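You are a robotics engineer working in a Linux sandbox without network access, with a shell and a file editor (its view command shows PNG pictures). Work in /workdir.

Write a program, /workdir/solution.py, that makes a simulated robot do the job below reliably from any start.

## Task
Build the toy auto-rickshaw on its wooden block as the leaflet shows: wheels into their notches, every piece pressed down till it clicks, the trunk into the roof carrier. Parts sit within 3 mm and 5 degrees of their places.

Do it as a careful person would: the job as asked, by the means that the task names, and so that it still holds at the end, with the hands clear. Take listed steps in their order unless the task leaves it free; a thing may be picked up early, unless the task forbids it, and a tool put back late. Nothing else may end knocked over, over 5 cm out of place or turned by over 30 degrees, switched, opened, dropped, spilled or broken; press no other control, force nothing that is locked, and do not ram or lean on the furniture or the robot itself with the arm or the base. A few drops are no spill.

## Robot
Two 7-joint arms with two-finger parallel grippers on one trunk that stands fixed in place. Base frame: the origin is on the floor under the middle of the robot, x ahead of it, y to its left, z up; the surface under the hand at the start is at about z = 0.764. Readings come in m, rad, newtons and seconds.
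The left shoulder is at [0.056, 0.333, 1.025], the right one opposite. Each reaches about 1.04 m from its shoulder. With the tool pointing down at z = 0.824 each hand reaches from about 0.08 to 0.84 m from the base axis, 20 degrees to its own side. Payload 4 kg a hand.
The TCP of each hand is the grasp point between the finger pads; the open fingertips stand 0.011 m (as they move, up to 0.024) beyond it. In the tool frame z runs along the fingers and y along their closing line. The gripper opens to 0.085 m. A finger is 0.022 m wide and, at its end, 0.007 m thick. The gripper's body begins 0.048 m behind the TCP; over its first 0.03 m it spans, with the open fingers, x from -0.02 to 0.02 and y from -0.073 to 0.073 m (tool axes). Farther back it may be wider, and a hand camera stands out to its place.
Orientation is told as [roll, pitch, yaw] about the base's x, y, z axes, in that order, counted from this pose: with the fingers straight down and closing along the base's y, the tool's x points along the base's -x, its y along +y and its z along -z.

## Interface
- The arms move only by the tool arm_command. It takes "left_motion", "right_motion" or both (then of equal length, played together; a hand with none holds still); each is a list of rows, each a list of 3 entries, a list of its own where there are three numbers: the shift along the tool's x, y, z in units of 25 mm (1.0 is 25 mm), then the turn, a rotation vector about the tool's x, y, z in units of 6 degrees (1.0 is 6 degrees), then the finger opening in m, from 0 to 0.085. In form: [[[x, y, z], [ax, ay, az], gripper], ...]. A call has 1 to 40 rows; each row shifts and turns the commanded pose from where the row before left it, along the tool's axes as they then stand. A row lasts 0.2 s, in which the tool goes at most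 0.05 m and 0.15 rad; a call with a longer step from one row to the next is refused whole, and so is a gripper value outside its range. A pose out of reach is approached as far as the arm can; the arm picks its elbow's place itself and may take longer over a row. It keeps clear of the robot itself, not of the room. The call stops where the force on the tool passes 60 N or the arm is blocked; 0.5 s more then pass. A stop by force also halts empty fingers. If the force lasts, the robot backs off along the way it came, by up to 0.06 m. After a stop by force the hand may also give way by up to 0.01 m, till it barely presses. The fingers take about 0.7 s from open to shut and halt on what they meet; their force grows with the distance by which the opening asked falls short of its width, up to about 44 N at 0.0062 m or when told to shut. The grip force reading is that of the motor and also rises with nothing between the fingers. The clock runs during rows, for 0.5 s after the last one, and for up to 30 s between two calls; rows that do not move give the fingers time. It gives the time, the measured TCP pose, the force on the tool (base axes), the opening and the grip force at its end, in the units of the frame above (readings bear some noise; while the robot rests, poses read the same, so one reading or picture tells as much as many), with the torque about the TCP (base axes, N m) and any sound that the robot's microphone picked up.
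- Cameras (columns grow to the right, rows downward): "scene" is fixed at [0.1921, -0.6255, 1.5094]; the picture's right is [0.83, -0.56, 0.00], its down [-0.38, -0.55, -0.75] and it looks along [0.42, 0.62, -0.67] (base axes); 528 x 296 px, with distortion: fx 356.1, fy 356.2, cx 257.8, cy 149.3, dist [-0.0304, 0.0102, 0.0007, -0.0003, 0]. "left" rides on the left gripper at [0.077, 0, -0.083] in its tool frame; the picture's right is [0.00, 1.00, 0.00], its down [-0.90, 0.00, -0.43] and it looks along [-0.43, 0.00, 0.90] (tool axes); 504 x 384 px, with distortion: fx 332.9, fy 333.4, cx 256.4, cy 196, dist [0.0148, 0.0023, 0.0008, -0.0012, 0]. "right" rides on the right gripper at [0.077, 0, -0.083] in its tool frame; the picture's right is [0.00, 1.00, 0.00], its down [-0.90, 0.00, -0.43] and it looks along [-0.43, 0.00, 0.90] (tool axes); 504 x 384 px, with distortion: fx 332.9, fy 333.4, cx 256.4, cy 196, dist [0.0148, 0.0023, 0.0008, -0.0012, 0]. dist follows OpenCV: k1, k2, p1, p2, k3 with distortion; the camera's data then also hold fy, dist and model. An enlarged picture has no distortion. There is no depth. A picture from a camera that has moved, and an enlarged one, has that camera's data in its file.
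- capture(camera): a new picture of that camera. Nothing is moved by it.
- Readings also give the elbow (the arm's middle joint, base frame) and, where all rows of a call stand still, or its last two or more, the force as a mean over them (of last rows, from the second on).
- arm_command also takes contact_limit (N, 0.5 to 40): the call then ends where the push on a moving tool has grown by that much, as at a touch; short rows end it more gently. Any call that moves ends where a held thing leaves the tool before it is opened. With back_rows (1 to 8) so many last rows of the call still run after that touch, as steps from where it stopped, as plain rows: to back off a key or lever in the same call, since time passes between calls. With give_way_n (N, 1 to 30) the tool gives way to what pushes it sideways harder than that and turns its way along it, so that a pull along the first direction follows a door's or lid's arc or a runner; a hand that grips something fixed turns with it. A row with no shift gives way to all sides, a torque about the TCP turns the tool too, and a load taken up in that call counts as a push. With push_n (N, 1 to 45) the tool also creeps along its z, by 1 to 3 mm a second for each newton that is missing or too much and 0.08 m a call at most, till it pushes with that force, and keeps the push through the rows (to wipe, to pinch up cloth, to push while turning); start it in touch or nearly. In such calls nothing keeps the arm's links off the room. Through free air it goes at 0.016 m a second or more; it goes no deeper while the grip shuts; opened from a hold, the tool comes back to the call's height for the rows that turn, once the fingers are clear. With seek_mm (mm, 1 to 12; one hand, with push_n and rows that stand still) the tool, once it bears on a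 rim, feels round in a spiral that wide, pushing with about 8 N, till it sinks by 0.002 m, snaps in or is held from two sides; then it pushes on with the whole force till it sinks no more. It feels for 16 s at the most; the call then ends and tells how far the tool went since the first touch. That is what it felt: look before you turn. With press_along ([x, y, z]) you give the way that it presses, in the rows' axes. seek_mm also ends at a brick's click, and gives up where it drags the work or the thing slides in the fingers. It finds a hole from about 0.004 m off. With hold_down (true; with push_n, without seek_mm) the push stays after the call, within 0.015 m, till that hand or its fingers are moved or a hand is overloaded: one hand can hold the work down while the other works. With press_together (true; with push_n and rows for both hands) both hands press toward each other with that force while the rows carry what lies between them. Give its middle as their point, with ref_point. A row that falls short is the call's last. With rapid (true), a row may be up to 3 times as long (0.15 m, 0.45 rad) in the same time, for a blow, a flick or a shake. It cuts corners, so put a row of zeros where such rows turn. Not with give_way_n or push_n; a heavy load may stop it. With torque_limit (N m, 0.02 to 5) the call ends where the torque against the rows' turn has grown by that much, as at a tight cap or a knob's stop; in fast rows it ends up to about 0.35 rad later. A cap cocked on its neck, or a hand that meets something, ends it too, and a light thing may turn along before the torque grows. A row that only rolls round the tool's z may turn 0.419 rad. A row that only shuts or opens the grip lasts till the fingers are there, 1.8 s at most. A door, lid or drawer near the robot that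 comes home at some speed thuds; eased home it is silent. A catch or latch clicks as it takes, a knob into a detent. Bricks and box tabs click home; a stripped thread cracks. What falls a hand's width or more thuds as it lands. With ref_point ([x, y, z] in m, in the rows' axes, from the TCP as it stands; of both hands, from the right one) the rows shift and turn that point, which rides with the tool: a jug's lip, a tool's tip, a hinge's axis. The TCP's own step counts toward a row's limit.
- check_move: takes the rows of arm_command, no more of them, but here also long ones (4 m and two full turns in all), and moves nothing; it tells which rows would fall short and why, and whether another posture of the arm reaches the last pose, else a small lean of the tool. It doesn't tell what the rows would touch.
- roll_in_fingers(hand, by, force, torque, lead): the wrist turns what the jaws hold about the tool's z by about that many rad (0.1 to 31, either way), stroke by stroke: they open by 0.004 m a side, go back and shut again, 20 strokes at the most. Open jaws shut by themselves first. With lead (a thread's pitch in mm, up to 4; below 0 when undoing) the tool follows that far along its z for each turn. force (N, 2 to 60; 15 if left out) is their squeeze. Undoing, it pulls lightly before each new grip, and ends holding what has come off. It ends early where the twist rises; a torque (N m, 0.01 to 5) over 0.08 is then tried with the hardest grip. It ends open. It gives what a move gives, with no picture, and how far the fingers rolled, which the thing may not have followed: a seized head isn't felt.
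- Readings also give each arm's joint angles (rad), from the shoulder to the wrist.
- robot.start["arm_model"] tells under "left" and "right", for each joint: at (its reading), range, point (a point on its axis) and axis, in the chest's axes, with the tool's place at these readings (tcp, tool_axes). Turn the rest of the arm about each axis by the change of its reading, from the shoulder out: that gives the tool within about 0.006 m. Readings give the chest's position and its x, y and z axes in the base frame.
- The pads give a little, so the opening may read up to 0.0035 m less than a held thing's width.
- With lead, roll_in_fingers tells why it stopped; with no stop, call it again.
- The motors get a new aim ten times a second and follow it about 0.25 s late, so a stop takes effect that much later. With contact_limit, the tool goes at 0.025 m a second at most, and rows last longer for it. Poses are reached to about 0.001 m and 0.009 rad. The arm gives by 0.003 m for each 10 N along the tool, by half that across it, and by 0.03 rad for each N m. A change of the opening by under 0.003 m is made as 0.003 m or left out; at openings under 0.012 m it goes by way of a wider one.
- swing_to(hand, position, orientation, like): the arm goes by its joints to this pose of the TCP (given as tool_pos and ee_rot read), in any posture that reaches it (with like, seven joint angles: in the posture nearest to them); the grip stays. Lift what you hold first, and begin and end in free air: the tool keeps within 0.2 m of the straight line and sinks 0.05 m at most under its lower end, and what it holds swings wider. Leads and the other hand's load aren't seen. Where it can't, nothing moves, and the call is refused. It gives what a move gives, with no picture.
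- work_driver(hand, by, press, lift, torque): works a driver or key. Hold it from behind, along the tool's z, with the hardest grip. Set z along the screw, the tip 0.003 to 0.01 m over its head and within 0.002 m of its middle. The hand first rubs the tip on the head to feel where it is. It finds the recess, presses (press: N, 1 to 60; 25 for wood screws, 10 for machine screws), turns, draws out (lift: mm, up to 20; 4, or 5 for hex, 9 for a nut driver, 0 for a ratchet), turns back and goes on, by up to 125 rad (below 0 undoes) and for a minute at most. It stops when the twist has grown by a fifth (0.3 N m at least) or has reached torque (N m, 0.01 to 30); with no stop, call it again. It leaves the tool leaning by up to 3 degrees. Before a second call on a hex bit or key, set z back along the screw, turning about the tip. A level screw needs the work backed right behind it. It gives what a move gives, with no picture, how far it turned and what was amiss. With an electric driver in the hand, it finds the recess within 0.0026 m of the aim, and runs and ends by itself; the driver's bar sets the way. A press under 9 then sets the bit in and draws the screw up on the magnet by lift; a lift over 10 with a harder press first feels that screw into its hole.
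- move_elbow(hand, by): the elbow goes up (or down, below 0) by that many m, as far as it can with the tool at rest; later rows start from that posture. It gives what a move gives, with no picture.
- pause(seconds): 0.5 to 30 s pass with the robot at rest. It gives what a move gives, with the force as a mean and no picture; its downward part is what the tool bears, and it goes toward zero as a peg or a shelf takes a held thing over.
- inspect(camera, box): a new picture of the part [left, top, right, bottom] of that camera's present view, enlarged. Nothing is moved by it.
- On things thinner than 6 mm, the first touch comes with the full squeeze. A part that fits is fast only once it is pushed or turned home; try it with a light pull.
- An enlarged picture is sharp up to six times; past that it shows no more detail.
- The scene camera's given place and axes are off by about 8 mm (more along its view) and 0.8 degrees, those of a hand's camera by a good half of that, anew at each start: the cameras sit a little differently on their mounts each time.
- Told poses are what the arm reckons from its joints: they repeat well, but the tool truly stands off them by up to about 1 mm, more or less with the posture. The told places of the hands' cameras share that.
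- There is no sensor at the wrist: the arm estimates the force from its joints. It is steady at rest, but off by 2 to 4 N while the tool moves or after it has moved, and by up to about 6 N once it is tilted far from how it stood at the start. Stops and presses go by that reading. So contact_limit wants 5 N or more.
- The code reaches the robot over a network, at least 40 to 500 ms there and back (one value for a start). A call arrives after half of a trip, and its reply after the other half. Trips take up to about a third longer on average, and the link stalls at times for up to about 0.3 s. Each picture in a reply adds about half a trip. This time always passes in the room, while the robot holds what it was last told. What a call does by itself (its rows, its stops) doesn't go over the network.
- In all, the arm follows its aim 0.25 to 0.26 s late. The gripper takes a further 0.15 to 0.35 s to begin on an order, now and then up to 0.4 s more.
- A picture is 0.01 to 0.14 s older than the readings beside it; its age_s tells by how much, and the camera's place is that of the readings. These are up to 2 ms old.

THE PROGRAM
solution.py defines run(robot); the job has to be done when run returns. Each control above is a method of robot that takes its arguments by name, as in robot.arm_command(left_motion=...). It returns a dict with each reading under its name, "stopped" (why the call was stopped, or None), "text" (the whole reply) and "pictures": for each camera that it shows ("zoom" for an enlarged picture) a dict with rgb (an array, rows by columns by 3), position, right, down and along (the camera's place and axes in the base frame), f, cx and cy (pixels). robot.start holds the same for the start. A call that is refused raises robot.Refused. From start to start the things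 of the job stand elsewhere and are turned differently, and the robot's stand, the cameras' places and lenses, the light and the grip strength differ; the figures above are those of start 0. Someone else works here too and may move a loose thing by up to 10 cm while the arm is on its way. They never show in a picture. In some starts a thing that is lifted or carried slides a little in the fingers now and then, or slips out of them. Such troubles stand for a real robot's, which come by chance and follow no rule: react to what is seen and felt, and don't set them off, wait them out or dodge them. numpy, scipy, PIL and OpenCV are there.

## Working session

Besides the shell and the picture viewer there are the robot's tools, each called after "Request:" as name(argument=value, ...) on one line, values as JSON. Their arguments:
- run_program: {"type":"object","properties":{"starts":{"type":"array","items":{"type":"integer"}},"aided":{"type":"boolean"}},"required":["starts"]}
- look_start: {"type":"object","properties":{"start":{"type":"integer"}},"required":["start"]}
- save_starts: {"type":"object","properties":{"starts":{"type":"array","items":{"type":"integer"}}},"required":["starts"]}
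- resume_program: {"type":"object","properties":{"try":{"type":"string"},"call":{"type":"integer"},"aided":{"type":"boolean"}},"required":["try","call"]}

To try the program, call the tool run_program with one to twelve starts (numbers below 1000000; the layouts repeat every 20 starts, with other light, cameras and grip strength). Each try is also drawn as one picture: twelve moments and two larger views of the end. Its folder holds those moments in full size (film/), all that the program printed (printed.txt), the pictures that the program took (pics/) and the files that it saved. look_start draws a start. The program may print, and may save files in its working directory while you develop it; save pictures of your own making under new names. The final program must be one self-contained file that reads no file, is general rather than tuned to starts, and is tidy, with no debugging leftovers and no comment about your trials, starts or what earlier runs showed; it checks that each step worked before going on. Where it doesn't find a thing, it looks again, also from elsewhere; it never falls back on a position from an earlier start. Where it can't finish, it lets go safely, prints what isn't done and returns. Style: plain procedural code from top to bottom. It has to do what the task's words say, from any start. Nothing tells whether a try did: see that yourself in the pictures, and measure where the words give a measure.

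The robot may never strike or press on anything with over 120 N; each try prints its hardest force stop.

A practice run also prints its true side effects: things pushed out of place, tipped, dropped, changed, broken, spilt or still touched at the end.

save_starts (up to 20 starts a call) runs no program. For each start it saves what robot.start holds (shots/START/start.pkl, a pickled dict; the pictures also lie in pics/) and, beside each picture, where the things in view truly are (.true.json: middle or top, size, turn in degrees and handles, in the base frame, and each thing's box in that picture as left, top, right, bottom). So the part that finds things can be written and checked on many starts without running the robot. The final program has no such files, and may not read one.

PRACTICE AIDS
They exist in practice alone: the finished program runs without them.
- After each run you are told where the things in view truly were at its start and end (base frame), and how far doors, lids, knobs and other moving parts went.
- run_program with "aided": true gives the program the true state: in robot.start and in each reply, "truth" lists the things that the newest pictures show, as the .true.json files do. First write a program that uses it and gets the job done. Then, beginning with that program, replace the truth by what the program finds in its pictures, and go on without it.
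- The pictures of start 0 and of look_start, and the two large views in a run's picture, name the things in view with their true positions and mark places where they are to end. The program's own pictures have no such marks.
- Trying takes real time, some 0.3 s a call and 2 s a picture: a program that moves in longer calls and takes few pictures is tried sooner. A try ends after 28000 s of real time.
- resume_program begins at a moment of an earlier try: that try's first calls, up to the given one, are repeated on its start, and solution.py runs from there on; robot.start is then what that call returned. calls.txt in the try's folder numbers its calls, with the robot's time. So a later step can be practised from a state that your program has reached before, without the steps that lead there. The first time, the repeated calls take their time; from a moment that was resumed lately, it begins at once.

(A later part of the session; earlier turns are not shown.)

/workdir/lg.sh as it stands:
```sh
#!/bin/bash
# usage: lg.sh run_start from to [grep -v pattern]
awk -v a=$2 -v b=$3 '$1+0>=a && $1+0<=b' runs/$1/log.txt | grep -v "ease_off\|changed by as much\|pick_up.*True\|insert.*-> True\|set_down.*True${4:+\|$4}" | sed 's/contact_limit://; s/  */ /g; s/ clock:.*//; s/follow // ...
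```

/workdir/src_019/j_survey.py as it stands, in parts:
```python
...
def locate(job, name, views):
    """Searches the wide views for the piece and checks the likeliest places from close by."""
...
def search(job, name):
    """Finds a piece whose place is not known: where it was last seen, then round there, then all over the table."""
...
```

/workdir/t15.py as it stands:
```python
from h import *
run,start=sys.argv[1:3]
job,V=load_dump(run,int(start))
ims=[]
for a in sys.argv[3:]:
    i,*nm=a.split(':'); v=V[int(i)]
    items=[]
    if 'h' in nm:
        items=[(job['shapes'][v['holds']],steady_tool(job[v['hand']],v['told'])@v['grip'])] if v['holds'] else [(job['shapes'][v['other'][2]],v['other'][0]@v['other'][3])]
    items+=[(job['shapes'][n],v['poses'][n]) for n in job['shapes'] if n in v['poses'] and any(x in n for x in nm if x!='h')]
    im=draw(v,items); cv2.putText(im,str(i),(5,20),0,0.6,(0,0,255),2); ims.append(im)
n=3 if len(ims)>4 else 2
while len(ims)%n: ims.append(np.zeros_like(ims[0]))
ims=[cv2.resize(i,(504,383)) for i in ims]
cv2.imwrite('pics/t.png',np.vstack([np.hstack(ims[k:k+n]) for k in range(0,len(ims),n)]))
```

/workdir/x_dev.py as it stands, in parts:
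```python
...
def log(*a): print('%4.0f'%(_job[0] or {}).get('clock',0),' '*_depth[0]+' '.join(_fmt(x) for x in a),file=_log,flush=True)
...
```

Request:
run_program(starts=[120,121,122,123,124,125,126,128])

```text
start 120: the program ran to its end; ended at 1312 s after 713 calls; force stops 0; side effects: none; picture: runs/020_start120/film.png
truly, at the start (base frame, m): rear axle middle [0.685, 0.071, 0.797], turned -90.0 degrees; front wheel middle [0.624, -0.064, 0.797], turned -4.0 degrees; toy trunk middle [0.585, -0.37, 0.793], turned -90.0 degrees; toy floor middle [0.49, 0.28, 0.798], turned -90.0 degrees; front mudguard middle [0.402, 0.128, 0.783], turned 154.0 degrees; toy headlamp middle [0.605, 0.189, 0.789], turned -90.0 degrees; passenger seat middle [0.596, 0.456, 0.789], turned 85.0 degrees; driver seat middle [0.761, 0.44, 0.78], turned 49.0 degrees; toy handlebar middle [0.605, 0.245, 0.806], turned -90.0 degrees; front cowl middle [0.788, -0.264, 0.772], turned 14.0 degrees; toy windscreen middle [0.665, -0.225, 0.796], turned -90.0 degrees; rear shell middle [0.665, -0.359, 0.821], turned -90.0 degrees; grille door middle [0.71, 0.36, 0.817], turned -90.0 degrees; grille door middle [0.67, 0.36, 0.817], turned -90.0 degrees; toy canopy middle [0.49, -0.273, 0.792], turned -90.0 degrees; roof carrier middle [0.732, -0.109, 0.783], turned 156.0 degrees
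truly, at the end (base frame, m): rear axle middle [0.541, 0.09, 0.8], turned -90.0 degrees; front wheel middle [0.542, -0.1, 0.8], turned -90.0 degrees; toy trunk middle [0.542, 0.069, 0.933], turned 90.0 degrees; toy floor middle [0.541, 0.04, 0.824], turned -90.0 degrees; front mudguard middle [0.541, -0.091, 0.82], turned -90.0 degrees; toy headlamp middle [0.541, -0.094, 0.85], turned -90.0 degrees; passenger seat middle [0.541, 0.083, 0.84], turned -90.0 degrees; driver seat middle [0.541, -0.002, 0.824], turned -90.0 degrees; toy handlebar middle [0.541, -0.025, 0.841], turned 90.0 degrees; front cowl middle [0.541, -0.042, 0.836], turned -90.0 degrees; toy windscreen middle [0.541, -0.042, 0.881], turned -90.0 degrees; rear shell middle [0.541, 0.096, 0.856], turned -90.0 degrees; grille door middle [0.589, 0.013, 0.852], turned 91.0 degrees; grille door middle [0.493, 0.013, 0.852], turned -90.0 degrees; toy canopy middle [0.541, 0.037, 0.917], turned -90.0 degrees; roof carrier middle [0.541, 0.07, 0.92], turned -90.0 degrees
The rickshaw is built.

start 121: the program ran to its end; ended at 1126 s after 603 calls; force stops 0; side effects: none; picture: runs/020_start121/film.png
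truly, at the start (base frame, m): rear axle middle [0.848, -0.079, 0.789], turned -2.0 degrees; front wheel middle [0.49, -0.168, 0.797], turned 132.0 degrees; toy trunk middle [0.573, -0.517, 0.786], turned -142.0 degrees; toy floor middle [0.54, 0.18, 0.798], turned -90.0 degrees; front mudguard middle [0.71, 0.054, 0.794], turned 104.0 degrees; toy headlamp middle [0.655, 0.089, 0.789], turned -90.0 degrees; passenger seat middle [0.655, 0.282, 0.804], turned -90.0 degrees; driver seat middle [0.578, 0.348, 0.78], turned 90.0 degrees; toy handlebar middle [0.655, 0.145, 0.806], turned -90.0 degrees; front cowl middle [0.715, -0.375, 0.801], turned -90.0 degrees; toy windscreen middle [0.715, -0.325, 0.796], turned -90.0 degrees; rear shell middle [0.715, -0.459, 0.821], turned -90.0 degrees; grille door middle [0.76, 0.26, 0.817], turned -90.0 degrees; grille door middle [0.72, 0.26, 0.817], turned -90.0 degrees; toy canopy middle [0.54, -0.373, 0.792], turned -90.0 degrees; roof carrier middle [0.715, -0.225, 0.783], turned -90.0 degrees
truly, at the end (base frame, m): rear axle middle [0.592, -0.01, 0.8], turned -91.0 degrees; front wheel middle [0.591, -0.201, 0.8], turned -90.0 degrees; toy trunk middle [0.592, -0.031, 0.934], turned -91.0 degrees; toy floor middle [0.592, -0.061, 0.824], turned -90.0 degrees; front mudguard middle [0.591, -0.192, 0.82], turned -90.0 degrees; toy headlamp middle [0.591, -0.194, 0.85], turned -90.0 degrees; passenger seat middle [0.592, -0.018, 0.84], turned -90.0 degrees; driver seat middle [0.591, -0.103, 0.824], turned 90.0 degrees; toy handlebar middle [0.591, -0.126, 0.841], turned -90.0 degrees; front cowl middle [0.591, -0.142, 0.836], turned -90.0 degrees; toy windscreen middle [0.591, -0.142, 0.881], turned -91.0 degrees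; rear shell middle [0.592, -0.004, 0.856], turned -91.0 degrees; grille door middle [0.639, -0.088, 0.852], turned -90.0 degrees; grille door middle [0.543, -0.087, 0.852], turned -90.0 degrees; toy canopy middle [0.592, -0.063, 0.917], turned -90.0 degrees; roof carrier middle [0.592, -0.031, 0.92], turned 90.0 degrees
The rickshaw is built.

start 122: the program ran to its end; ended at 1136 s after 597 calls; force stops 0; side effects: none; picture: runs/020_start122/film.png
truly, at the start (base frame, m): rear axle middle [0.735, 0.121, 0.797], turned -90.0 degrees; front wheel middle [0.698, 0.184, 0.797], turned -22.0 degrees; toy trunk middle [0.635, -0.32, 0.793], turned -90.0 degrees; toy floor middle [0.54, 0.33, 0.798], turned -90.0 degrees; front mudguard middle [0.436, 0.014, 0.782], turned -83.0 degrees; toy headlamp middle [0.655, 0.239, 0.789], turned -90.0 degrees; passenger seat middle [0.655, 0.432, 0.804], turned -90.0 degrees; driver seat middle [0.655, 0.35, 0.788], turned -90.0 degrees; toy handlebar middle [0.655, 0.295, 0.806], turned -90.0 degrees; front cowl middle [0.715, -0.225, 0.801], turned -90.0 degrees; toy windscreen middle [0.715, -0.175, 0.796], turned -90.0 degrees; rear shell middle [0.715, -0.309, 0.821], turned -90.0 degrees; grille door middle [0.76, 0.41, 0.817], turned -90.0 degrees; grille door middle [0.72, 0.41, 0.817], turned -90.0 degrees; toy canopy middle [0.54, -0.223, 0.792], turned -90.0 degrees; roof carrier middle [0.763, -0.062, 0.783], turned 167.0 degrees
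truly, at the end (base frame, m): rear axle middle [0.591, 0.14, 0.8], turned -90.0 degrees; front wheel middle [0.591, -0.05, 0.8], turned -91.0 degrees; toy trunk middle [0.591, 0.121, 0.933], turned -90.0 degrees; toy floor middle [0.591, 0.091, 0.824], turned -90.0 degrees; front mudguard middle [0.59, -0.04, 0.82], turned -91.0 degrees; toy headlamp middle [0.59, -0.043, 0.85], turned -90.0 degrees; passenger seat middle [0.592, 0.134, 0.84], turned -91.0 degrees; driver seat middle [0.591, 0.049, 0.824], turned 90.0 degrees; toy handlebar middle [0.591, 0.026, 0.841], turned -90.0 degrees; front cowl middle [0.591, 0.009, 0.836], turned -90.0 degrees; toy windscreen middle [0.591, 0.009, 0.881], turned -90.0 degrees; rear shell middle [0.592, 0.147, 0.856], turned -90.0 degrees; grille door middle [0.639, 0.063, 0.852], turned 90.0 degrees; grille door middle [0.543, 0.064, 0.852], turned 90.0 degrees; toy canopy middle [0.591, 0.088, 0.917], turned -90.0 degrees; roof carrier middle [0.592, 0.121, 0.92], turned -90.0 degrees
The rickshaw is built.

start 123: the program ran to its end; ended at 1492 s after 724 calls; force stops 0; side effects: none; picture: runs/020_start123/film.png
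truly, at the start (base frame, m): rear axle middle [0.635, -0.029, 0.797], turned -90.0 degrees; front wheel middle [0.399, -0.099, 0.797], turned 174.0 degrees; toy trunk middle [0.496, -0.525, 0.785], turned 78.0 degrees; toy floor middle [0.44, 0.18, 0.798], turned -90.0 degrees; front mudguard middle [0.595, 0.053, 0.794], turned 57.0 degrees; toy headlamp middle [0.563, -0.188, 0.783], turned -109.0 degrees; passenger seat middle [0.555, 0.282, 0.804], turned -90.0 degrees; driver seat middle [0.724, 0.27, 0.776], turned -7.0 degrees; toy handlebar middle [0.555, 0.145, 0.806], turned -90.0 degrees; front cowl middle [0.741, -0.391, 0.772], turned 12.0 degrees; toy windscreen middle [0.615, -0.325, 0.796], turned -90.0 degrees; rear shell middle [0.615, -0.459, 0.821], turned -90.0 degrees; grille door middle [0.66, 0.26, 0.817], turned -90.0 degrees; grille door middle [0.62, 0.26, 0.817], turned -90.0 degrees; toy canopy middle [0.44, -0.373, 0.792], turned -90.0 degrees; roof carrier middle [0.676, -0.241, 0.783], turned -4.0 degrees
truly, at the end (base frame, m): rear axle middle [0.492, -0.009, 0.8], turned 90.0 degrees; front wheel middle [0.491, -0.199, 0.8], turned 90.0 degrees; toy trunk middle [0.491, -0.028, 0.933], turned 90.0 degrees; toy floor middle [0.491, -0.059, 0.824], turned -90.0 degrees; front mudguard middle [0.491, -0.19, 0.82], turned -90.0 degrees; toy headlamp middle [0.491, -0.192, 0.85], turned -90.0 degrees; passenger seat middle [0.492, -0.016, 0.84], turned -90.0 degrees; driver seat middle [0.491, -0.101, 0.824], turned -90.0 degrees; toy handlebar middle [0.491, -0.124, 0.841], turned 90.0 degrees; front cowl middle [0.491, -0.14, 0.836], turned -90.0 degrees; toy windscreen middle [0.491, -0.14, 0.881], turned -90.0 degrees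; rear shell middle [0.492, -0.002, 0.856], turned -90.0 degrees; grille door middle [0.539, -0.086, 0.852], turned 90.0 degrees; grille door middle [0.443, -0.086, 0.852], turned -90.0 degrees; toy canopy middle [0.492, -0.061, 0.917], turned -90.0 degrees; roof carrier middle [0.492, -0.029, 0.92], turned 91.0 degrees
The rickshaw is built.

start 124: the program ran to its end; ended at 1040 s after 584 calls; force stops 0; side effects: none; picture: runs/020_start124/film.png
truly, at the start (base frame, m): rear axle middle [0.685, -0.079, 0.797], turned -90.0 degrees; front wheel middle [0.624, -0.164, 0.797], turned 157.0 degrees; toy trunk middle [0.585, -0.52, 0.793], turned -90.0 degrees; toy floor middle [0.49, 0.13, 0.798], turned -90.0 degrees; front mudguard middle [0.708, 0.001, 0.794], turned 99.0 degrees; toy headlamp middle [0.605, 0.039, 0.789], turned -90.0 degrees; passenger seat middle [0.561, 0.312, 0.796], turned 81.0 degrees; driver seat middle [0.605, 0.15, 0.788], turned -90.0 degrees; toy handlebar middle [0.605, 0.095, 0.806], turned -90.0 degrees; front cowl middle [0.665, -0.425, 0.801], turned -90.0 degrees; toy windscreen middle [0.665, -0.375, 0.796], turned -90.0 degrees; rear shell middle [0.665, -0.509, 0.821], turned -90.0 degrees; grille door middle [0.71, 0.21, 0.817], turned -90.0 degrees; grille door middle [0.67, 0.21, 0.817], turned -90.0 degrees; toy canopy middle [0.49, -0.423, 0.792], turned -90.0 degrees; roof carrier middle [0.71, -0.245, 0.783], turned 20.0 degrees
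truly, at the end (base frame, m): rear axle middle [0.541, -0.06, 0.8], turned -90.0 degrees; front wheel middle [0.542, -0.25, 0.8], turned 90.0 degrees; toy trunk middle [0.542, -0.081, 0.933], turned -90.0 degrees; toy floor middle [0.542, -0.11, 0.824], turned -90.0 degrees; front mudguard middle [0.542, -0.241, 0.82], turned -90.0 degrees; toy headlamp middle [0.542, -0.244, 0.85], turned -89.0 degrees; passenger seat middle [0.542, -0.067, 0.84], turned -90.0 degrees; driver seat middle [0.541, -0.152, 0.824], turned 90.0 degrees; toy handlebar middle [0.541, -0.175, 0.841], turned 90.0 degrees; front cowl middle [0.541, -0.192, 0.836], turned -90.0 degrees; toy windscreen middle [0.541, -0.192, 0.881], turned -90.0 degrees; rear shell middle [0.542, -0.054, 0.856], turned -90.0 degrees; grille door middle [0.589, -0.137, 0.852], turned -90.0 degrees; grille door middle [0.493, -0.137, 0.852], turned 89.0 degrees; toy canopy middle [0.542, -0.113, 0.917], turned -90.0 degrees; roof carrier middle [0.542, -0.08, 0.92], turned -90.0 degrees
The rickshaw is built.

start 125: the program ran to its end; ended at 1272 s after 625 calls; force stops 0; side effects: none; picture: runs/020_start125/film.png
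truly, at the start (base frame, m): rear axle middle [0.635, 0.121, 0.797], turned -90.0 degrees; front wheel middle [0.587, 0.011, 0.797], turned 44.0 degrees; toy trunk middle [0.535, -0.32, 0.793], turned -90.0 degrees; toy floor middle [0.44, 0.33, 0.798], turned -90.0 degrees; front mudguard middle [0.635, 0.22, 0.794], turned -90.0 degrees; toy headlamp middle [0.555, 0.239, 0.789], turned -90.0 degrees; passenger seat middle [0.726, 0.455, 0.789], turned 0.0 degrees; driver seat middle [0.555, 0.35, 0.788], turned -90.0 degrees; toy handlebar middle [0.555, 0.295, 0.806], turned -90.0 degrees; front cowl middle [0.738, -0.251, 0.772], turned -176.0 degrees; toy windscreen middle [0.615, -0.175, 0.796], turned -90.0 degrees; rear shell middle [0.615, -0.309, 0.821], turned -90.0 degrees; grille door middle [0.66, 0.41, 0.817], turned -90.0 degrees; grille door middle [0.62, 0.41, 0.817], turned -90.0 degrees; toy canopy middle [0.44, -0.223, 0.792], turned -90.0 degrees; roof carrier middle [0.682, -0.03, 0.782], turned 117.0 degrees
truly, at the end (base frame, m): rear axle middle [0.492, 0.139, 0.8], turned -90.0 degrees; front wheel middle [0.491, -0.051, 0.8], turned 90.0 degrees; toy trunk middle [0.492, 0.119, 0.934], turned 91.0 degrees; toy floor middle [0.491, 0.09, 0.824], turned -90.0 degrees; front mudguard middle [0.491, -0.041, 0.82], turned -90.0 degrees; toy headlamp middle [0.491, -0.044, 0.85], turned -90.0 degrees; passenger seat middle [0.491, 0.133, 0.84], turned -90.0 degrees; driver seat middle [0.491, 0.048, 0.824], turned -90.0 degrees; toy handlebar middle [0.491, 0.025, 0.841], turned -90.0 degrees; front cowl middle [0.491, 0.008, 0.836], turned 90.0 degrees; toy windscreen middle [0.491, 0.008, 0.881], turned 90.0 degrees; rear shell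 middle [0.491, 0.146, 0.856], turned -90.0 degrees; grille door middle [0.539, 0.063, 0.852], turned 90.0 degrees; grille door middle [0.443, 0.063, 0.852], turned 90.0 degrees; toy canopy middle [0.492, 0.087, 0.917], turned -90.0 degrees; roof carrier middle [0.492, 0.12, 0.92], turned -90.0 degrees
The rickshaw is built.

start 126: the program ran to its end; ended at 1347 s after 570 calls; force stops 0; side effects: none; picture: runs/020_start126/film.png
truly, at the start (base frame, m): rear axle middle [0.685, -0.029, 0.797], turned -90.0 degrees; front wheel middle [0.63, -0.114, 0.797], turned 44.0 degrees; toy trunk middle [0.568, -0.521, 0.782], turned -180.0 degrees; toy floor middle [0.49, 0.18, 0.798], turned -90.0 degrees; front mudguard middle [0.671, 0.049, 0.793], turned 165.0 degrees; toy headlamp middle [0.605, 0.089, 0.789], turned -90.0 degrees; passenger seat middle [0.605, 0.282, 0.804], turned -90.0 degrees; driver seat middle [0.653, 0.347, 0.78], turned 90.0 degrees; toy handlebar middle [0.605, 0.145, 0.806], turned -90.0 degrees; front cowl middle [0.77, -0.431, 0.777], turned 0.0 degrees; toy windscreen middle [0.665, -0.325, 0.796], turned -90.0 degrees; rear shell middle [0.665, -0.459, 0.821], turned -90.0 degrees; grille door middle [0.71, 0.26, 0.817], turned -90.0 degrees; grille door middle [0.67, 0.26, 0.817], turned -90.0 degrees; toy canopy middle [0.483, -0.386, 0.792], turned -15.0 degrees; roof carrier middle [0.621, -0.236, 0.783], turned -91.0 degrees
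truly, at the end (base frame, m): rear axle middle [0.541, -0.01, 0.8], turned 90.0 degrees; front wheel middle [0.541, -0.2, 0.8], turned -90.0 degrees; toy trunk middle [0.568, -0.522, 0.782], turned 180.0 degrees; toy floor middle [0.541, -0.06, 0.824], turned -90.0 degrees; front mudguard middle [0.541, -0.191, 0.82], turned -90.0 degrees; toy headlamp middle [0.541, -0.194, 0.85], turned -90.0 degrees; passenger seat middle [0.541, -0.017, 0.84], turned -90.0 degrees; driver seat middle [0.541, -0.102, 0.824], turned -90.0 degrees; toy handlebar middle [0.541, -0.125, 0.841], turned 90.0 degrees; front cowl middle [0.772, -0.431, 0.776], turned 0.0 degrees; toy windscreen middle [0.665, -0.325, 0.796], turned -90.0 degrees; rear shell middle [0.541, -0.004, 0.856], turned -90.0 degrees; grille door middle [0.711, 0.26, 0.817], turned -90.0 degrees; grille door middle [0.671, 0.26, 0.817], turned -90.0 degrees; toy canopy middle [0.483, -0.386, 0.792], turned -15.0 degrees; roof carrier middle [0.621, -0.236, 0.783], turned -91.0 degrees
Not fitted: cowl, windscreen, right door, left door, canopy, roof carrier, trunk

start 128: the program ran to its end; ended at 1334 s after 700 calls; force stops 0; side effects: none; picture: runs/020_start128/film.png
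truly, at the start (base frame, m): rear axle middle [0.749, 0.135, 0.797], turned 179.0 degrees; front wheel middle [0.783, -0.027, 0.781], turned 44.0 degrees; toy trunk middle [0.59, -0.225, 0.793], turned 93.0 degrees; toy floor middle [0.49, 0.33, 0.798], turned -90.0 degrees; front mudguard middle [0.662, 0.187, 0.792], turned 130.0 degrees; toy headlamp middle [0.496, 0.498, 0.773], turned -31.0 degrees; passenger seat middle [0.605, 0.432, 0.804], turned -90.0 degrees; driver seat middle [0.766, 0.462, 0.778], turned -11.0 degrees; toy handlebar middle [0.605, 0.295, 0.806], turned -90.0 degrees; front cowl middle [0.665, -0.225, 0.801], turned -90.0 degrees; toy windscreen middle [0.665, -0.175, 0.796], turned -90.0 degrees; rear shell middle [0.665, -0.309, 0.821], turned -90.0 degrees; grille door middle [0.71, 0.41, 0.817], turned -90.0 degrees; grille door middle [0.67, 0.41, 0.817], turned -90.0 degrees; toy canopy middle [0.49, -0.223, 0.792], turned -90.0 degrees; roof carrier middle [0.665, -0.075, 0.783], turned -90.0 degrees
truly, at the end (base frame, m): rear axle middle [0.541, 0.139, 0.8], turned -90.0 degrees; front wheel middle [0.542, -0.051, 0.8], turned 90.0 degrees; toy trunk middle [0.54, 0.119, 0.933], turned -89.0 degrees; toy floor middle [0.541, 0.089, 0.824], turned -90.0 degrees; front mudguard middle [0.541, -0.042, 0.82], turned -90.0 degrees; toy headlamp middle [0.541, -0.044, 0.85], turned -89.0 degrees; passenger seat middle [0.541, 0.132, 0.84], turned -90.0 degrees; driver seat middle [0.541, 0.047, 0.824], turned 90.0 degrees; toy handlebar middle [0.541, 0.024, 0.841], turned -90.0 degrees; front cowl middle [0.541, 0.008, 0.836], turned -90.0 degrees; toy windscreen middle [0.541, 0.008, 0.881], turned -90.0 degrees; rear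 shell middle [0.541, 0.146, 0.856], turned -90.0 degrees; grille door middle [0.589, 0.062, 0.852], turned -90.0 degrees; grille door middle [0.493, 0.062, 0.852], turned 90.0 degrees; toy canopy middle [0.541, 0.087, 0.917], turned -90.0 degrees; roof carrier middle [0.541, 0.119, 0.92], turned -89.0 degrees
The rickshaw is built.
```

```bash
cd /workdir && cp -r src src_020; grep -h END runs/020_start*/log.txt; python st.py 020 | cut -c1-190; grep -h "BAD\|handover\|Error" o0.txt o1.txt | cut -c1-200; grep -c ok o0.txt o1.txt
```

```text
1299 END fitted 16 calls 711 pics 299 real 2028
1118 END fitted 16 calls 601 pics 252 real 1754
1127 END fitted 16 calls 595 pics 243 real 1885
1480 END fitted 16 calls 722 pics 302 real 2199
1033 END fitted 16 calls 582 pics 251 real 1688
1259 END fitted 16 calls 623 pics 262 real 1929
1334 END fitted 9 calls 568 pics 239 real 1820
1323 END fitted 16 calls 698 pics 286 real 2103
rear axle
   120 (1.0 0.9 0.4) 
   121 (-0.1 -0.1 0.2) 
   122 (-0.3 0.3 0.6) 
   123 (0.4 -0.2 0) 
   124 (-0.5 0.3 0.2) 
   125 (0.3 0.3 0.1) 
   126 DROP insX search (0.2 0.9 0.4) 
   128 (-0.2 0 0.7) 
front wheel
   120 (0.4 0.4 -0.4) 
   121 (0.1 0.2 -0.5) 
   122 (0.5 0.3 0.3) 
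   123 (0.2 -0.1 0.2) 
   124 (0 0.9 0) 
   125 (0.3 0.3 -0.2) 
   126 (0 0.5 -0.3) 
   128 stop (18.9 -76.2 -3.5) (0.4 -0.8 -0.1) 
floor
   120 (1.1 0.3 2.4) P11(1.4 0.8 1.4)* 
   121 (-0.1 0.5 1.7) P13(-0.2 0.3 0.5)* 
   122 (-0.1 0.2 1.3) P12(0 0.5 0.6)* 
   123 (0.5 0.7 1.9) P10(0.8 0.8 0.8)* 
   124 (-0.5 -0.1 2.3) P13(-0.9 0.2 1.4)* 
   125 (0.7 1.0 1.7) P12(0.6 0.8 0.7)* 
   126 (0.6 0.5 1.1)* 
   128 (0.3 0 1.7) P10(0.7 0.6 0.4)* 
mudguard
   120 (0.2 0.5 9.4) (-0.1 0.1 9.2) (0.1 2.4 9.2) (0 -1.3 9.4) (-1.8 1.3 10.4) (2.5 -0.7 1.6) P26(3.0 -0.3 0.3)* 
   121 (0.4 0.8 1.2) P16(0.5 0.5 -0.1)* 
   122 stop set (0.3 -0.4 1.2) P30(-1.0 0.7 0.6) tip P39* 
   123 (0.2 -0.1 1.0) P33(0.3 0 -0.2)* 
   124 (0.9 0 1.3) P20(0.8 0.2 -0.1)* 
   125 (-0.3 0.6 1.4) P14(-0.3 0.2 0)* 
   126 (1.5 -0.1 0) P24(1.7 0.4 -1.0)* 
   128 (0.3 0.3 2.1) P24(0.6 0.6 0.6)* 
driver seat
   120 stop set (-0.5 -0.2 0.9) P30(-0.8 -0.3 -0.7)* 
   121 stop set insX set search (-0.5 0.2 1.7) P26(-0.1 -0.1 0.3)* 
   122 (-0.3 0.3 1.3) P39(0.2 0.6 0.9) tip P35* 
   123 stop set (-0.2 0 0.8) P32(-0.4 0.2 -0.4)* 
   124 (-0.9 -0.8 4.9) P34(-1.1 -0.2 4.8) (0.6 -0.7 3.2) P36(0.4 -0.3 2.8) search (-0.2 -0.2 1.4) P27(-0.2 -0.2 0.1)* 
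   125 (-0.5 0 1.2) P24(-0.1 -0.1 -0.1)* 
   126 stop pickX search stop set insX set search (0 -0.3 1.6) P19(1.2 0.6 0.1)* 
   128 stop set (0 0.1 3.8) P30(-0.9 1.2 3.4) insX set search (0.4 -0.1 0.8) P29(0.6 0.2 -0.5)* 
passenger seat
   120 stop set (0.8 0.9 2.0) P23(0.9 0.9 0.7)* 
   121 (0.2 0.5 1.8) P32(0.7 0.9 1.5) tip P32* 
   122 (0.1 0.5 1.7) P29(0.4 0.4 0.8)* 
   123 (0.7 0.8 2.0) P31(0.8 1.3 1.1)* 
   124 (-0.5 0 1.6) P23(0.1 0.1 0.6)* 
   125 stop (-247.0 47.5 -11.7) (0.3 -0.1 2.2) P29(0.1 -0.4 0.9)* 
   126 (0.8 0.4 2.6) P34(0.8 1.2 2.2) tip P33* 
   128 (0.6 0.4 1.9) P35(0.2 0.7 1.0) 
headlamp
   120 (-0.3 0.4 1.0) tip tip P11* 
   121 (-0.3 0.5 1.5) tip tip* 
   122 (0.3 -0.2 1.9) tip tip P10* 
   123 stop set (0.4 0.2 1.0) tip tip P13* 
   124 (0.1 -0.3 1.3) tip tip* 
   125 (-0.1 0.4 0.6) tip tip P14* 
   126 (0.3 0.4 1.0) tip tip P13* 
   128 (0.6 0.5 1.2)* tip tip P11* 
handlebar
   120 (-0.2 0.5 1.0) P12(-0.5 0.2 -0.1)* 
   121 (0 0.4 1.3) P13(-0.4 0.3 0.5)* 
   122 (0.2 0.6 1.6) P11(-0.1 0.2 0.9)* 
   123 (0.3 -0.5 1.4) P9(0.2 -0.5 0.4)* 
   124 (-0.2 -0.2 1.5) P10(-0.4 -0.5 0.7)* 
   125 (-0.1 -0.1 1.2) P10(-0.3 -0.2 0)* 
   126 (0.5 0.2 1.4) P14(0.5 0.1 0.3)* 
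   128 (0.7 -0.6 2.5) P11(0.6 -0.5 1.4)* 
rear shell
   120 (0.5 0.4 -0.1) P36(-0.7 1.6 -0.8) tip P35* 
   121 (-0.7 0.7 1.4) P17(-1.1 0.5 0)* 
   122 (0.2 -1.0 0.4) P24(0 -0.1 -0.7)* 
   123 (-0.2 0.2 1.2) P35(-1.2 1.0 0.8) tip P39* 
   124 (0.1 0.6 1.3) P36(-0.7 1.1 -0.3)* 
   125 (0.3 0.5 1.2) P37(-1.3 1.1 0.9) tip P33* 
   126 (0 -0.2 1.0) P37(-0.7 0.6 0.5) tip P38* 
   128 DROP insX search (0.1 -0.5 0.5) P29(-0.9 0.5 -0.9)* 
cowl
   120 stop set stop (100.6 -74.5 -1.2) insX set search (1.2 0 1.6) P10(1.3 0 1.5) tip P32* 
   121 (-0.3 0.6 1.4) P9(-0.3 0.8 1.4) tip P21* 
   122 (0.4 -0.6 1.5) P9(0.6 0 1.2) tip P38* 
   123 stop set stop (-229.2 14.8 7.8) (0.5 0.1 1.4) P7(0.6 0 1.3) tip P19* 
   124 (0.4 0.1 1.4) P11(0.3 0.1 1.3) tip P34* 
   125 stop pickX search stop set stop (142.6 157.7 7.3) (-0.1 1.0 1.2) P11(0.1 1.1 1.1) tip P31* 
   126 NONE search NONE search NONE search NONE search NONE search NONE search NONE search NONE search NONE search NONE search NONE search ...27
   128 (0 -0.2 1.1) P7(-0.1 -0.2 1.1) tip P21* 
windscreen
   120 (0 0.4 1.7) P10(0 0.5 0.4)* 
   121 (0.2 0.4 1.7) P12(0.3 0.9 0.3)* 
   122 (0.2 -0.3 1.8) P9(0.1 0.1 0.8)* 
   123 (-0.2 0.4 1.5) P11(0.3 0.3 0.4)* 
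   124 (-0.5 0.4 1.6) P12(-0.4 0 0.6)* 
   125 (0.7 0.6 1.3) P12(0.7 0.5 0.3)* 
   128 (0 0.5 1.3) P8(0.3 0 0.4)* 
right door
   120 (-0.6 0.3 9.8) (0.6 0.2 10.1) (-0.9 1.6 9.6) (1.0 -1.2 2.3)* 
   121 (-0.2 0.6 1.7) P15(0 0.3 0.7)* 
   122 (0.7 -0.4 1.5) P11(1.1 -0.5 0.4)* 
   123 (-0.1 -0.2 -2.3) insX set search (-0.5 0.2 0) P35(1.1 0.5 -0.5) insX set search (0.4 -0.8 1.5)* 
   124 (-0.1 0 1.4) P12(0.3 -0.1 0.4)* 
   125 (-0.5 0 2.3) P14(-0.6 0.4 1.2)* 
   128 (-0.9 -0.7 0.5)* 
left door
   120 (0.1 0.7 0.6)* 
   121 (0.3 0.5 1.5) P7(0.5 0.7 0.4)* 
   122 (-1.2 0.1 1.6) P11(-1.2 0.3 0.5)* 
   123 (0.8 0.1 1.4) P13(1.1 0.7 0.1)* 
   124 (-0.4 0.3 1.1) P11(-0.4 0.6 0.1)* 
   125 (-0.4 0.4 1.5) P11(-0.5 0.8 0.3)* 
   128 DROP insX search HO (0 0.7 1.7)* 
canopy
   120 (0.4 0.8 0) tip P11* 
   121 (0 -0.4 0.8) tip P10* 
   122 (-1.2 -0.7 0.4) tip P13* 
   123 (-0.3 -0.2 0.8) tip P9* 
   124 (-0.8 0.1 1.2) tip P12* 
   125 (-0.5 0.5 0.5) P6(-0.5 0.6 0.4) tip* 
   128 (-0.1 -0.8 0.3) tip P11* 
roof carrier
   120 (0.4 0.3 5.1) P14(0.2 0.5 0)* 
   121 (-1.1 0 5.7) P16(-1.2 0.2 1.4)* 
   122 (-0.3 -0.2 5.5) P34(-1.5 0.8 -1.2)* 
   123 (0.5 0.2 5.5) P27(0 0.4 -0.4)* 
   124 (0 -0.2 6.1) P22(-0.2 0.4 0.9)* 
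   125 pickX search (0.4 0.7 5.4) P16(-0.1 1.3 0.6)* 
   128 (-0.5 -0.3 6.0) P23(-0.1 0.1 0.2)* 
trunk
   120 (0.2 0.2 0.5) 
   121 (-0.6 0.2 1.2) 
   122 (0 0.1 0) 
   123 (0 -0.3 0) 
   124 (0.4 -0.2 0.6) 
   125 (0.6 0.6 0.2) 
   128 (0.6 -0.1 -0.1) 
ok  floor [ 0.3  0.  -1. ] [  32. -203.] r w24 c36 g0 t41>60 tip(2 0 -10) handover|l w56 c68 g68 t45>15 tip(-15 0 17)  15s
BAD windscreen [1. 0. 0.] [-309.   83.] NONE 10s
ok  windscreen [-0.  0. -1.] [-253.  -32.] l w6 c18 g0 t42>60 tip(0 -30 27) handover|r w6 c18 g18 t45>30 tip(0 12 30)  88s
ok  left door [ 0.  1. -0.] [-278.   -2.] l w81 c85 g0 t0>45 tip(-42 -1 40) handover|r w5 c17 g17 t45>0 tip(-0 0 57)  16s
ok  passenger seat [-0.7  0.  -0.7] [-251.  -60.] l w67 c79 g0 t27>52 tip(4 0 12) handover|r w11 c23 g23 t53>0 tip(-18 0 35)  652s
ok  right door [ 0.  1. -0.] [-306.  -25.] l w81 c85 g0 t0>45 tip(-42 -1 40) handover|r w5 c17 g17 t45>0 tip(-0 0 57)  5s
ok  canopy [ 0.2  0.  -1. ] [-373.   76.] l w10 c22 g0 t28>60 tip(0 21 -7) handover|r w10 c22 g22 t60>30 tip(112 -11 21)  13s
o0.txt:29
o1.txt:26
```

```bash
cd /workdir && cat > pl.sh <<'E'
#!/bin/bash
# usage: pl.sh run_start piece [grep -v]  -> log of that piece
a=$(grep "== $2 call" runs/$1/log.txt | awk '{print $1}'); b=$(grep "fit_piece $2 ->" runs/$1/log.txt | awk '{print $1}')
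./lg.sh $1 $a ${b:-99999} "fit_piece\|== \|put_aside\|locate.*True\|search.*True${3:+\|$3}" | cut -c1-${W:-135}
E
chmod +x pl.sh; grep "study cowl" runs/020_start125/log.txt | head -1; ./pl.sh 020_start125 cowl push_down; grep "study cowl" runs/020_start126/log.txt | head -3;  grep "PLAN cowl" runs/020_start126/log.txt | head -2
```

```text
 156  study cowl v27.. True 0.746 <312.4 227.8 -32.4|-8.4 -89.0 -63.9>
 686 press_home rear shell -> left
 686 PLAN cowl <310.8 227.8 -32.4|-8.4 -89.0 -63.8> r w56 come61 go68 tilt 45>45 tip(5 16 21) STOP <167.1 150.1 17.0|-90.0 0 -130.0> 4s
 703 track v151 0.06 (-0.1 -17.6 -4.7|-17.7 0.4 -0.3)
 703 pick_up cowl -> False
 718 study cowl v152.. False -0.119 None
 743 study cowl v158.. True 0.792 <276.3 316.3 -32.0|-175.5 88.8 -65.2>
 743 PLAN cowl <276.3 316.3 -32.0|-175.5 88.8 -65.2> r w49 come61 go61 tilt 22>15 tip(-2 -36 24) lean14 STOP <311.9 157.0 -15.8|-180.0 
 758 track v161 0.78 (-0.2 0.3 0|-0.3 0.6 0.6)
 774 check_grip v164 v165 0.54 (2.3 0.5 -0.1|0.2 0 7.0) | r162 0.00(0 0 0) l163 0.77(-0.3 0.5 0.1)
 782 lower {5} at [264.6 157.2 -24.0] F [-1.6 -0.5 3.3] w50.0 
 786 PLAN cowl <311.4 157.4 -15.8|-180.0 89.5 110.0> r w56 come68 go68 tilt 45>45 tip(-2 5 21) STOP <189.2 158.0 17.0|-90.0 0 170.0> 2s
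 793 track v166 0.47 (0 -1.2 -0.9|-1.1 0.1 -0.3)
 806 check_grip v169 v170 0.60 (0.6 1.2 0.6|0 -0.5 0.2) | r167 0.00(-1.1 -0.2 0) l168 0.77(-0.3 0.5 0.1)
 816 lower {5} at [142.6 157.7 7.3] F [-2.2 0.6 6.6] w56.0 
 819 PLAN cowl <189.3 158.1 17.0|-90.0 0 170.0> r w17 come29 go29 tilt 45>45 tip(0 -42 24) 3s
 830 track v171 0.82 (-0.4 0 -1.3|-0.3 0.5 0)
 843 check_grip v174 v175 0.84 (0.6 0.2 -0.2|0.4 -0.6 -0.5) | r172 0.65(-0.9 0.7 0) l173 0.78(0.5 -0.1 0.1)
 851 check_grip v178 v179 0.78 (0.6 0.4 -0.2|0 -0.7 0.1) | r176 0.56(-0.3 0.2 0) l177 0.77(0.7 -0.3 0.2)
 859 lower {10} at [-0.1 1.0 1.2] F [-2.0 -1.7 9.1] w16.8 
 862 check_grip v182 v183 0.70 (0.1 0.4 -0.1|0.3 0 0) | r180 0.55(-0.8 0.5 0) l181 0.76(0.8 -0.6 0.1)
 870 inspect_piece v186 v187 0.69 (0.3 0.6 1.5|0.4 -0.1 0.2) | r184 0.80(0.3 -0.1 0) l185 0.74(0.5 -0.4 0)
 889 lower {8} at [52.4 2.6 60.0] F [-0.2 1.3 7.2] w0.0 
 896 ! heard: snap
 903 press_home cowl -> left
 903 PLAN windscreen <230.4 125.5 -24.9|0 -0.1 0> r w6 come18 go18 tilt 0>0 tip(0 -0 28) 1s
 219  study cowl v30.. True 0.77 <337.0 251.4 -33.9|0.8 -77.5 88.0>
1109   study cowl v200.. True 0.762 <337.3 248.9 -33.4|2.5 -78.1 87.3>
1129   study cowl v203.. True 0.757 <337.3 248.4 -33.2|-1.4 78.4 -91.7>
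1089  PLAN cowl <337.6 247.3 -33.9|0.8 -77.5 87.6> NONE
1109  PLAN cowl <337.3 248.9 -33.4|2.5 -78.1 87.3> NONE
```

```bash
cd /workdir && python t15.py 020 125 27 28 29 158 159 160 171:cowl 175:h 187:cowl && cp pics/t.png pics/t1.png && python t15.py 020 126 200 201 202 && python -c "
import cv2,numpy as np
a=cv2.imread('pics/t1.png'); b=cv2.imread('pics/t.png'); b=np.hstack([b[:383],b[383:,:504]]); cv2.imwrite('pics/t.png',cv2.resize(np.vstack([a,b]),None,fx=.75,fy=.75,interpolation=cv2.INTER_AREA))"; cat src/f_colour.py
```

```text
# ---------------------------------------------------------------- colours

# For each colour: brightness and its spread, hue (the two colour differences), spread along and across that hue.
PAINTS = dict(green=(4.3, 0.5, -0.92, 0.18, 0.38, 0.13), black=(4.0, 0.45, 0.06, 0.05, 0.1, 0.05),
              red=(4.3, 0.45, 1.3, 0.61, 0.33, 0.08), yellow=(4.4, 0.45, 0.4, 1.55, 0.5, 0.16),
              blue=(4.6, 0.45, -0.46, -0.62, 0.2, 0.08), white=(5.25, 0.3, 0.01, 0.02, 0.05, 0.04),
              grey=(4.9, 0.4, 0.01, 0.01, 0.06, 0.04), tan=(4.6, 0.4, 0.58, 0.68, 0.15, 0.05),
              chrome=(4.9, 0.5, 0.15, 0.18, 0.3, 0.08), wood=(4.7, 0.3, 0.39, 0.51, 0.07, 0.04),
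              walnut=(4.45, 0.3, 0.44, 0.44, 0.1, 0.04), paper=(5.25, 0.25, 0.04, 0.12, 0.06, 0.04))
COLOUR_LOW, COLOUR_STEP, COLOUR_BINS = np.array([2.6, -1.8, -1.3]), np.array([0.25, 0.04, 0.04]), np.array([13, 100, 100])


def colour_bins(arm, colours):
    cell = np.clip(((colours - arm["cast"] - COLOUR_LOW) / COLOUR_STEP).astype(int), 0, COLOUR_BINS - 1)
    return np.ravel_multi_index(np.moveaxis(cell, -1, 0), COLOUR_BINS)


def learn_cast(job, hand, views):
    """Takes the camera's colour cast from the grey frame."""
    shape, T = job["shapes"]["frame"], job["poses"]["frame"]
    seen = []
    for view in views:
        points = carry(T, visible_skin(shape, carry(inverse(T), view["T"][:3, 3]), 200)[0])
        seen.append(sample(view["image"], project(view, points[in_sight(view, points, [])])[0]))
    job[hand]["cast"] = np.median(np.vstack(seen), 0) * [0, 1, 1]


def ground_of(job, view, without=()):
    """For each pixel: 0 where it shows the board or what lies on it, 1 beside the board, 2 under a known thing."""
    ground = 1 - silhouette(view, [(job["shapes"]["board"], job["poses"]["board"])])
    ground[silhouette(view, known_things(job, ["board", *without])) >= view["free"]] = 2
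    return ground


def learn_backdrop(job, hand, views):
    """Tabulates, on and beside the board, how much each pixel colour speaks for each paint (from -1 to 1)."""
    arm = job[hand]
    counts = np.zeros(3 * COLOUR_BINS.prod())
    for view in views:
        cells = colour_bins(arm, view["image"]) + ground_of(job, view).astype(int) * COLOUR_BINS.prod()
        counts += np.bincount(cells.ravel(), minlength=len(counts))
    counts = gaussian_filter(counts.reshape(3, *COLOUR_BINS)[:2], (0, 1.2, 0.8, 0.8)).reshape(2, -1)
    usual = counts / counts.sum(1, keepdims=True) + 0.03 / COLOUR_BINS.prod()
    light, *hue = (np.indices(COLOUR_BINS).reshape(3, -1) + 0.5) * COLOUR_STEP[:, None] + COLOUR_LOW[:, None]
    table = []
    for colour in COLOURS:
        level, spread, a, b, along, across = PAINTS[colour]
        u, v = unit(np.array([[a, b], [-b, a]])) @ (np.array(hue) - [[a], [b]])
        paint = np.exp(-0.5 * (((light - level) / spread) ** 2 + (u / along) ** 2 + (v / across) ** 2))
        table.append(np.minimum(np.log10(0.1 + paint / paint.sum() / usual), 1))
    arm["evidence"] = np.array(table, np.float32)


def colour_evidence(job, view, pixels, paints, colours=None):
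    """How much the view's pixels speak for the paints."""
    arm = job[view["hand"]]
    if "beside" not in view:
        view["beside"] = 1 - silhouette(view, [(job["shapes"]["board"], job["poses"]["board"])])
    colours = sample(view["image"], pixels) if colours is None else colours
    return arm["evidence"][paints, sample(view["beside"], pixels), colour_bins(arm, colours)]
```

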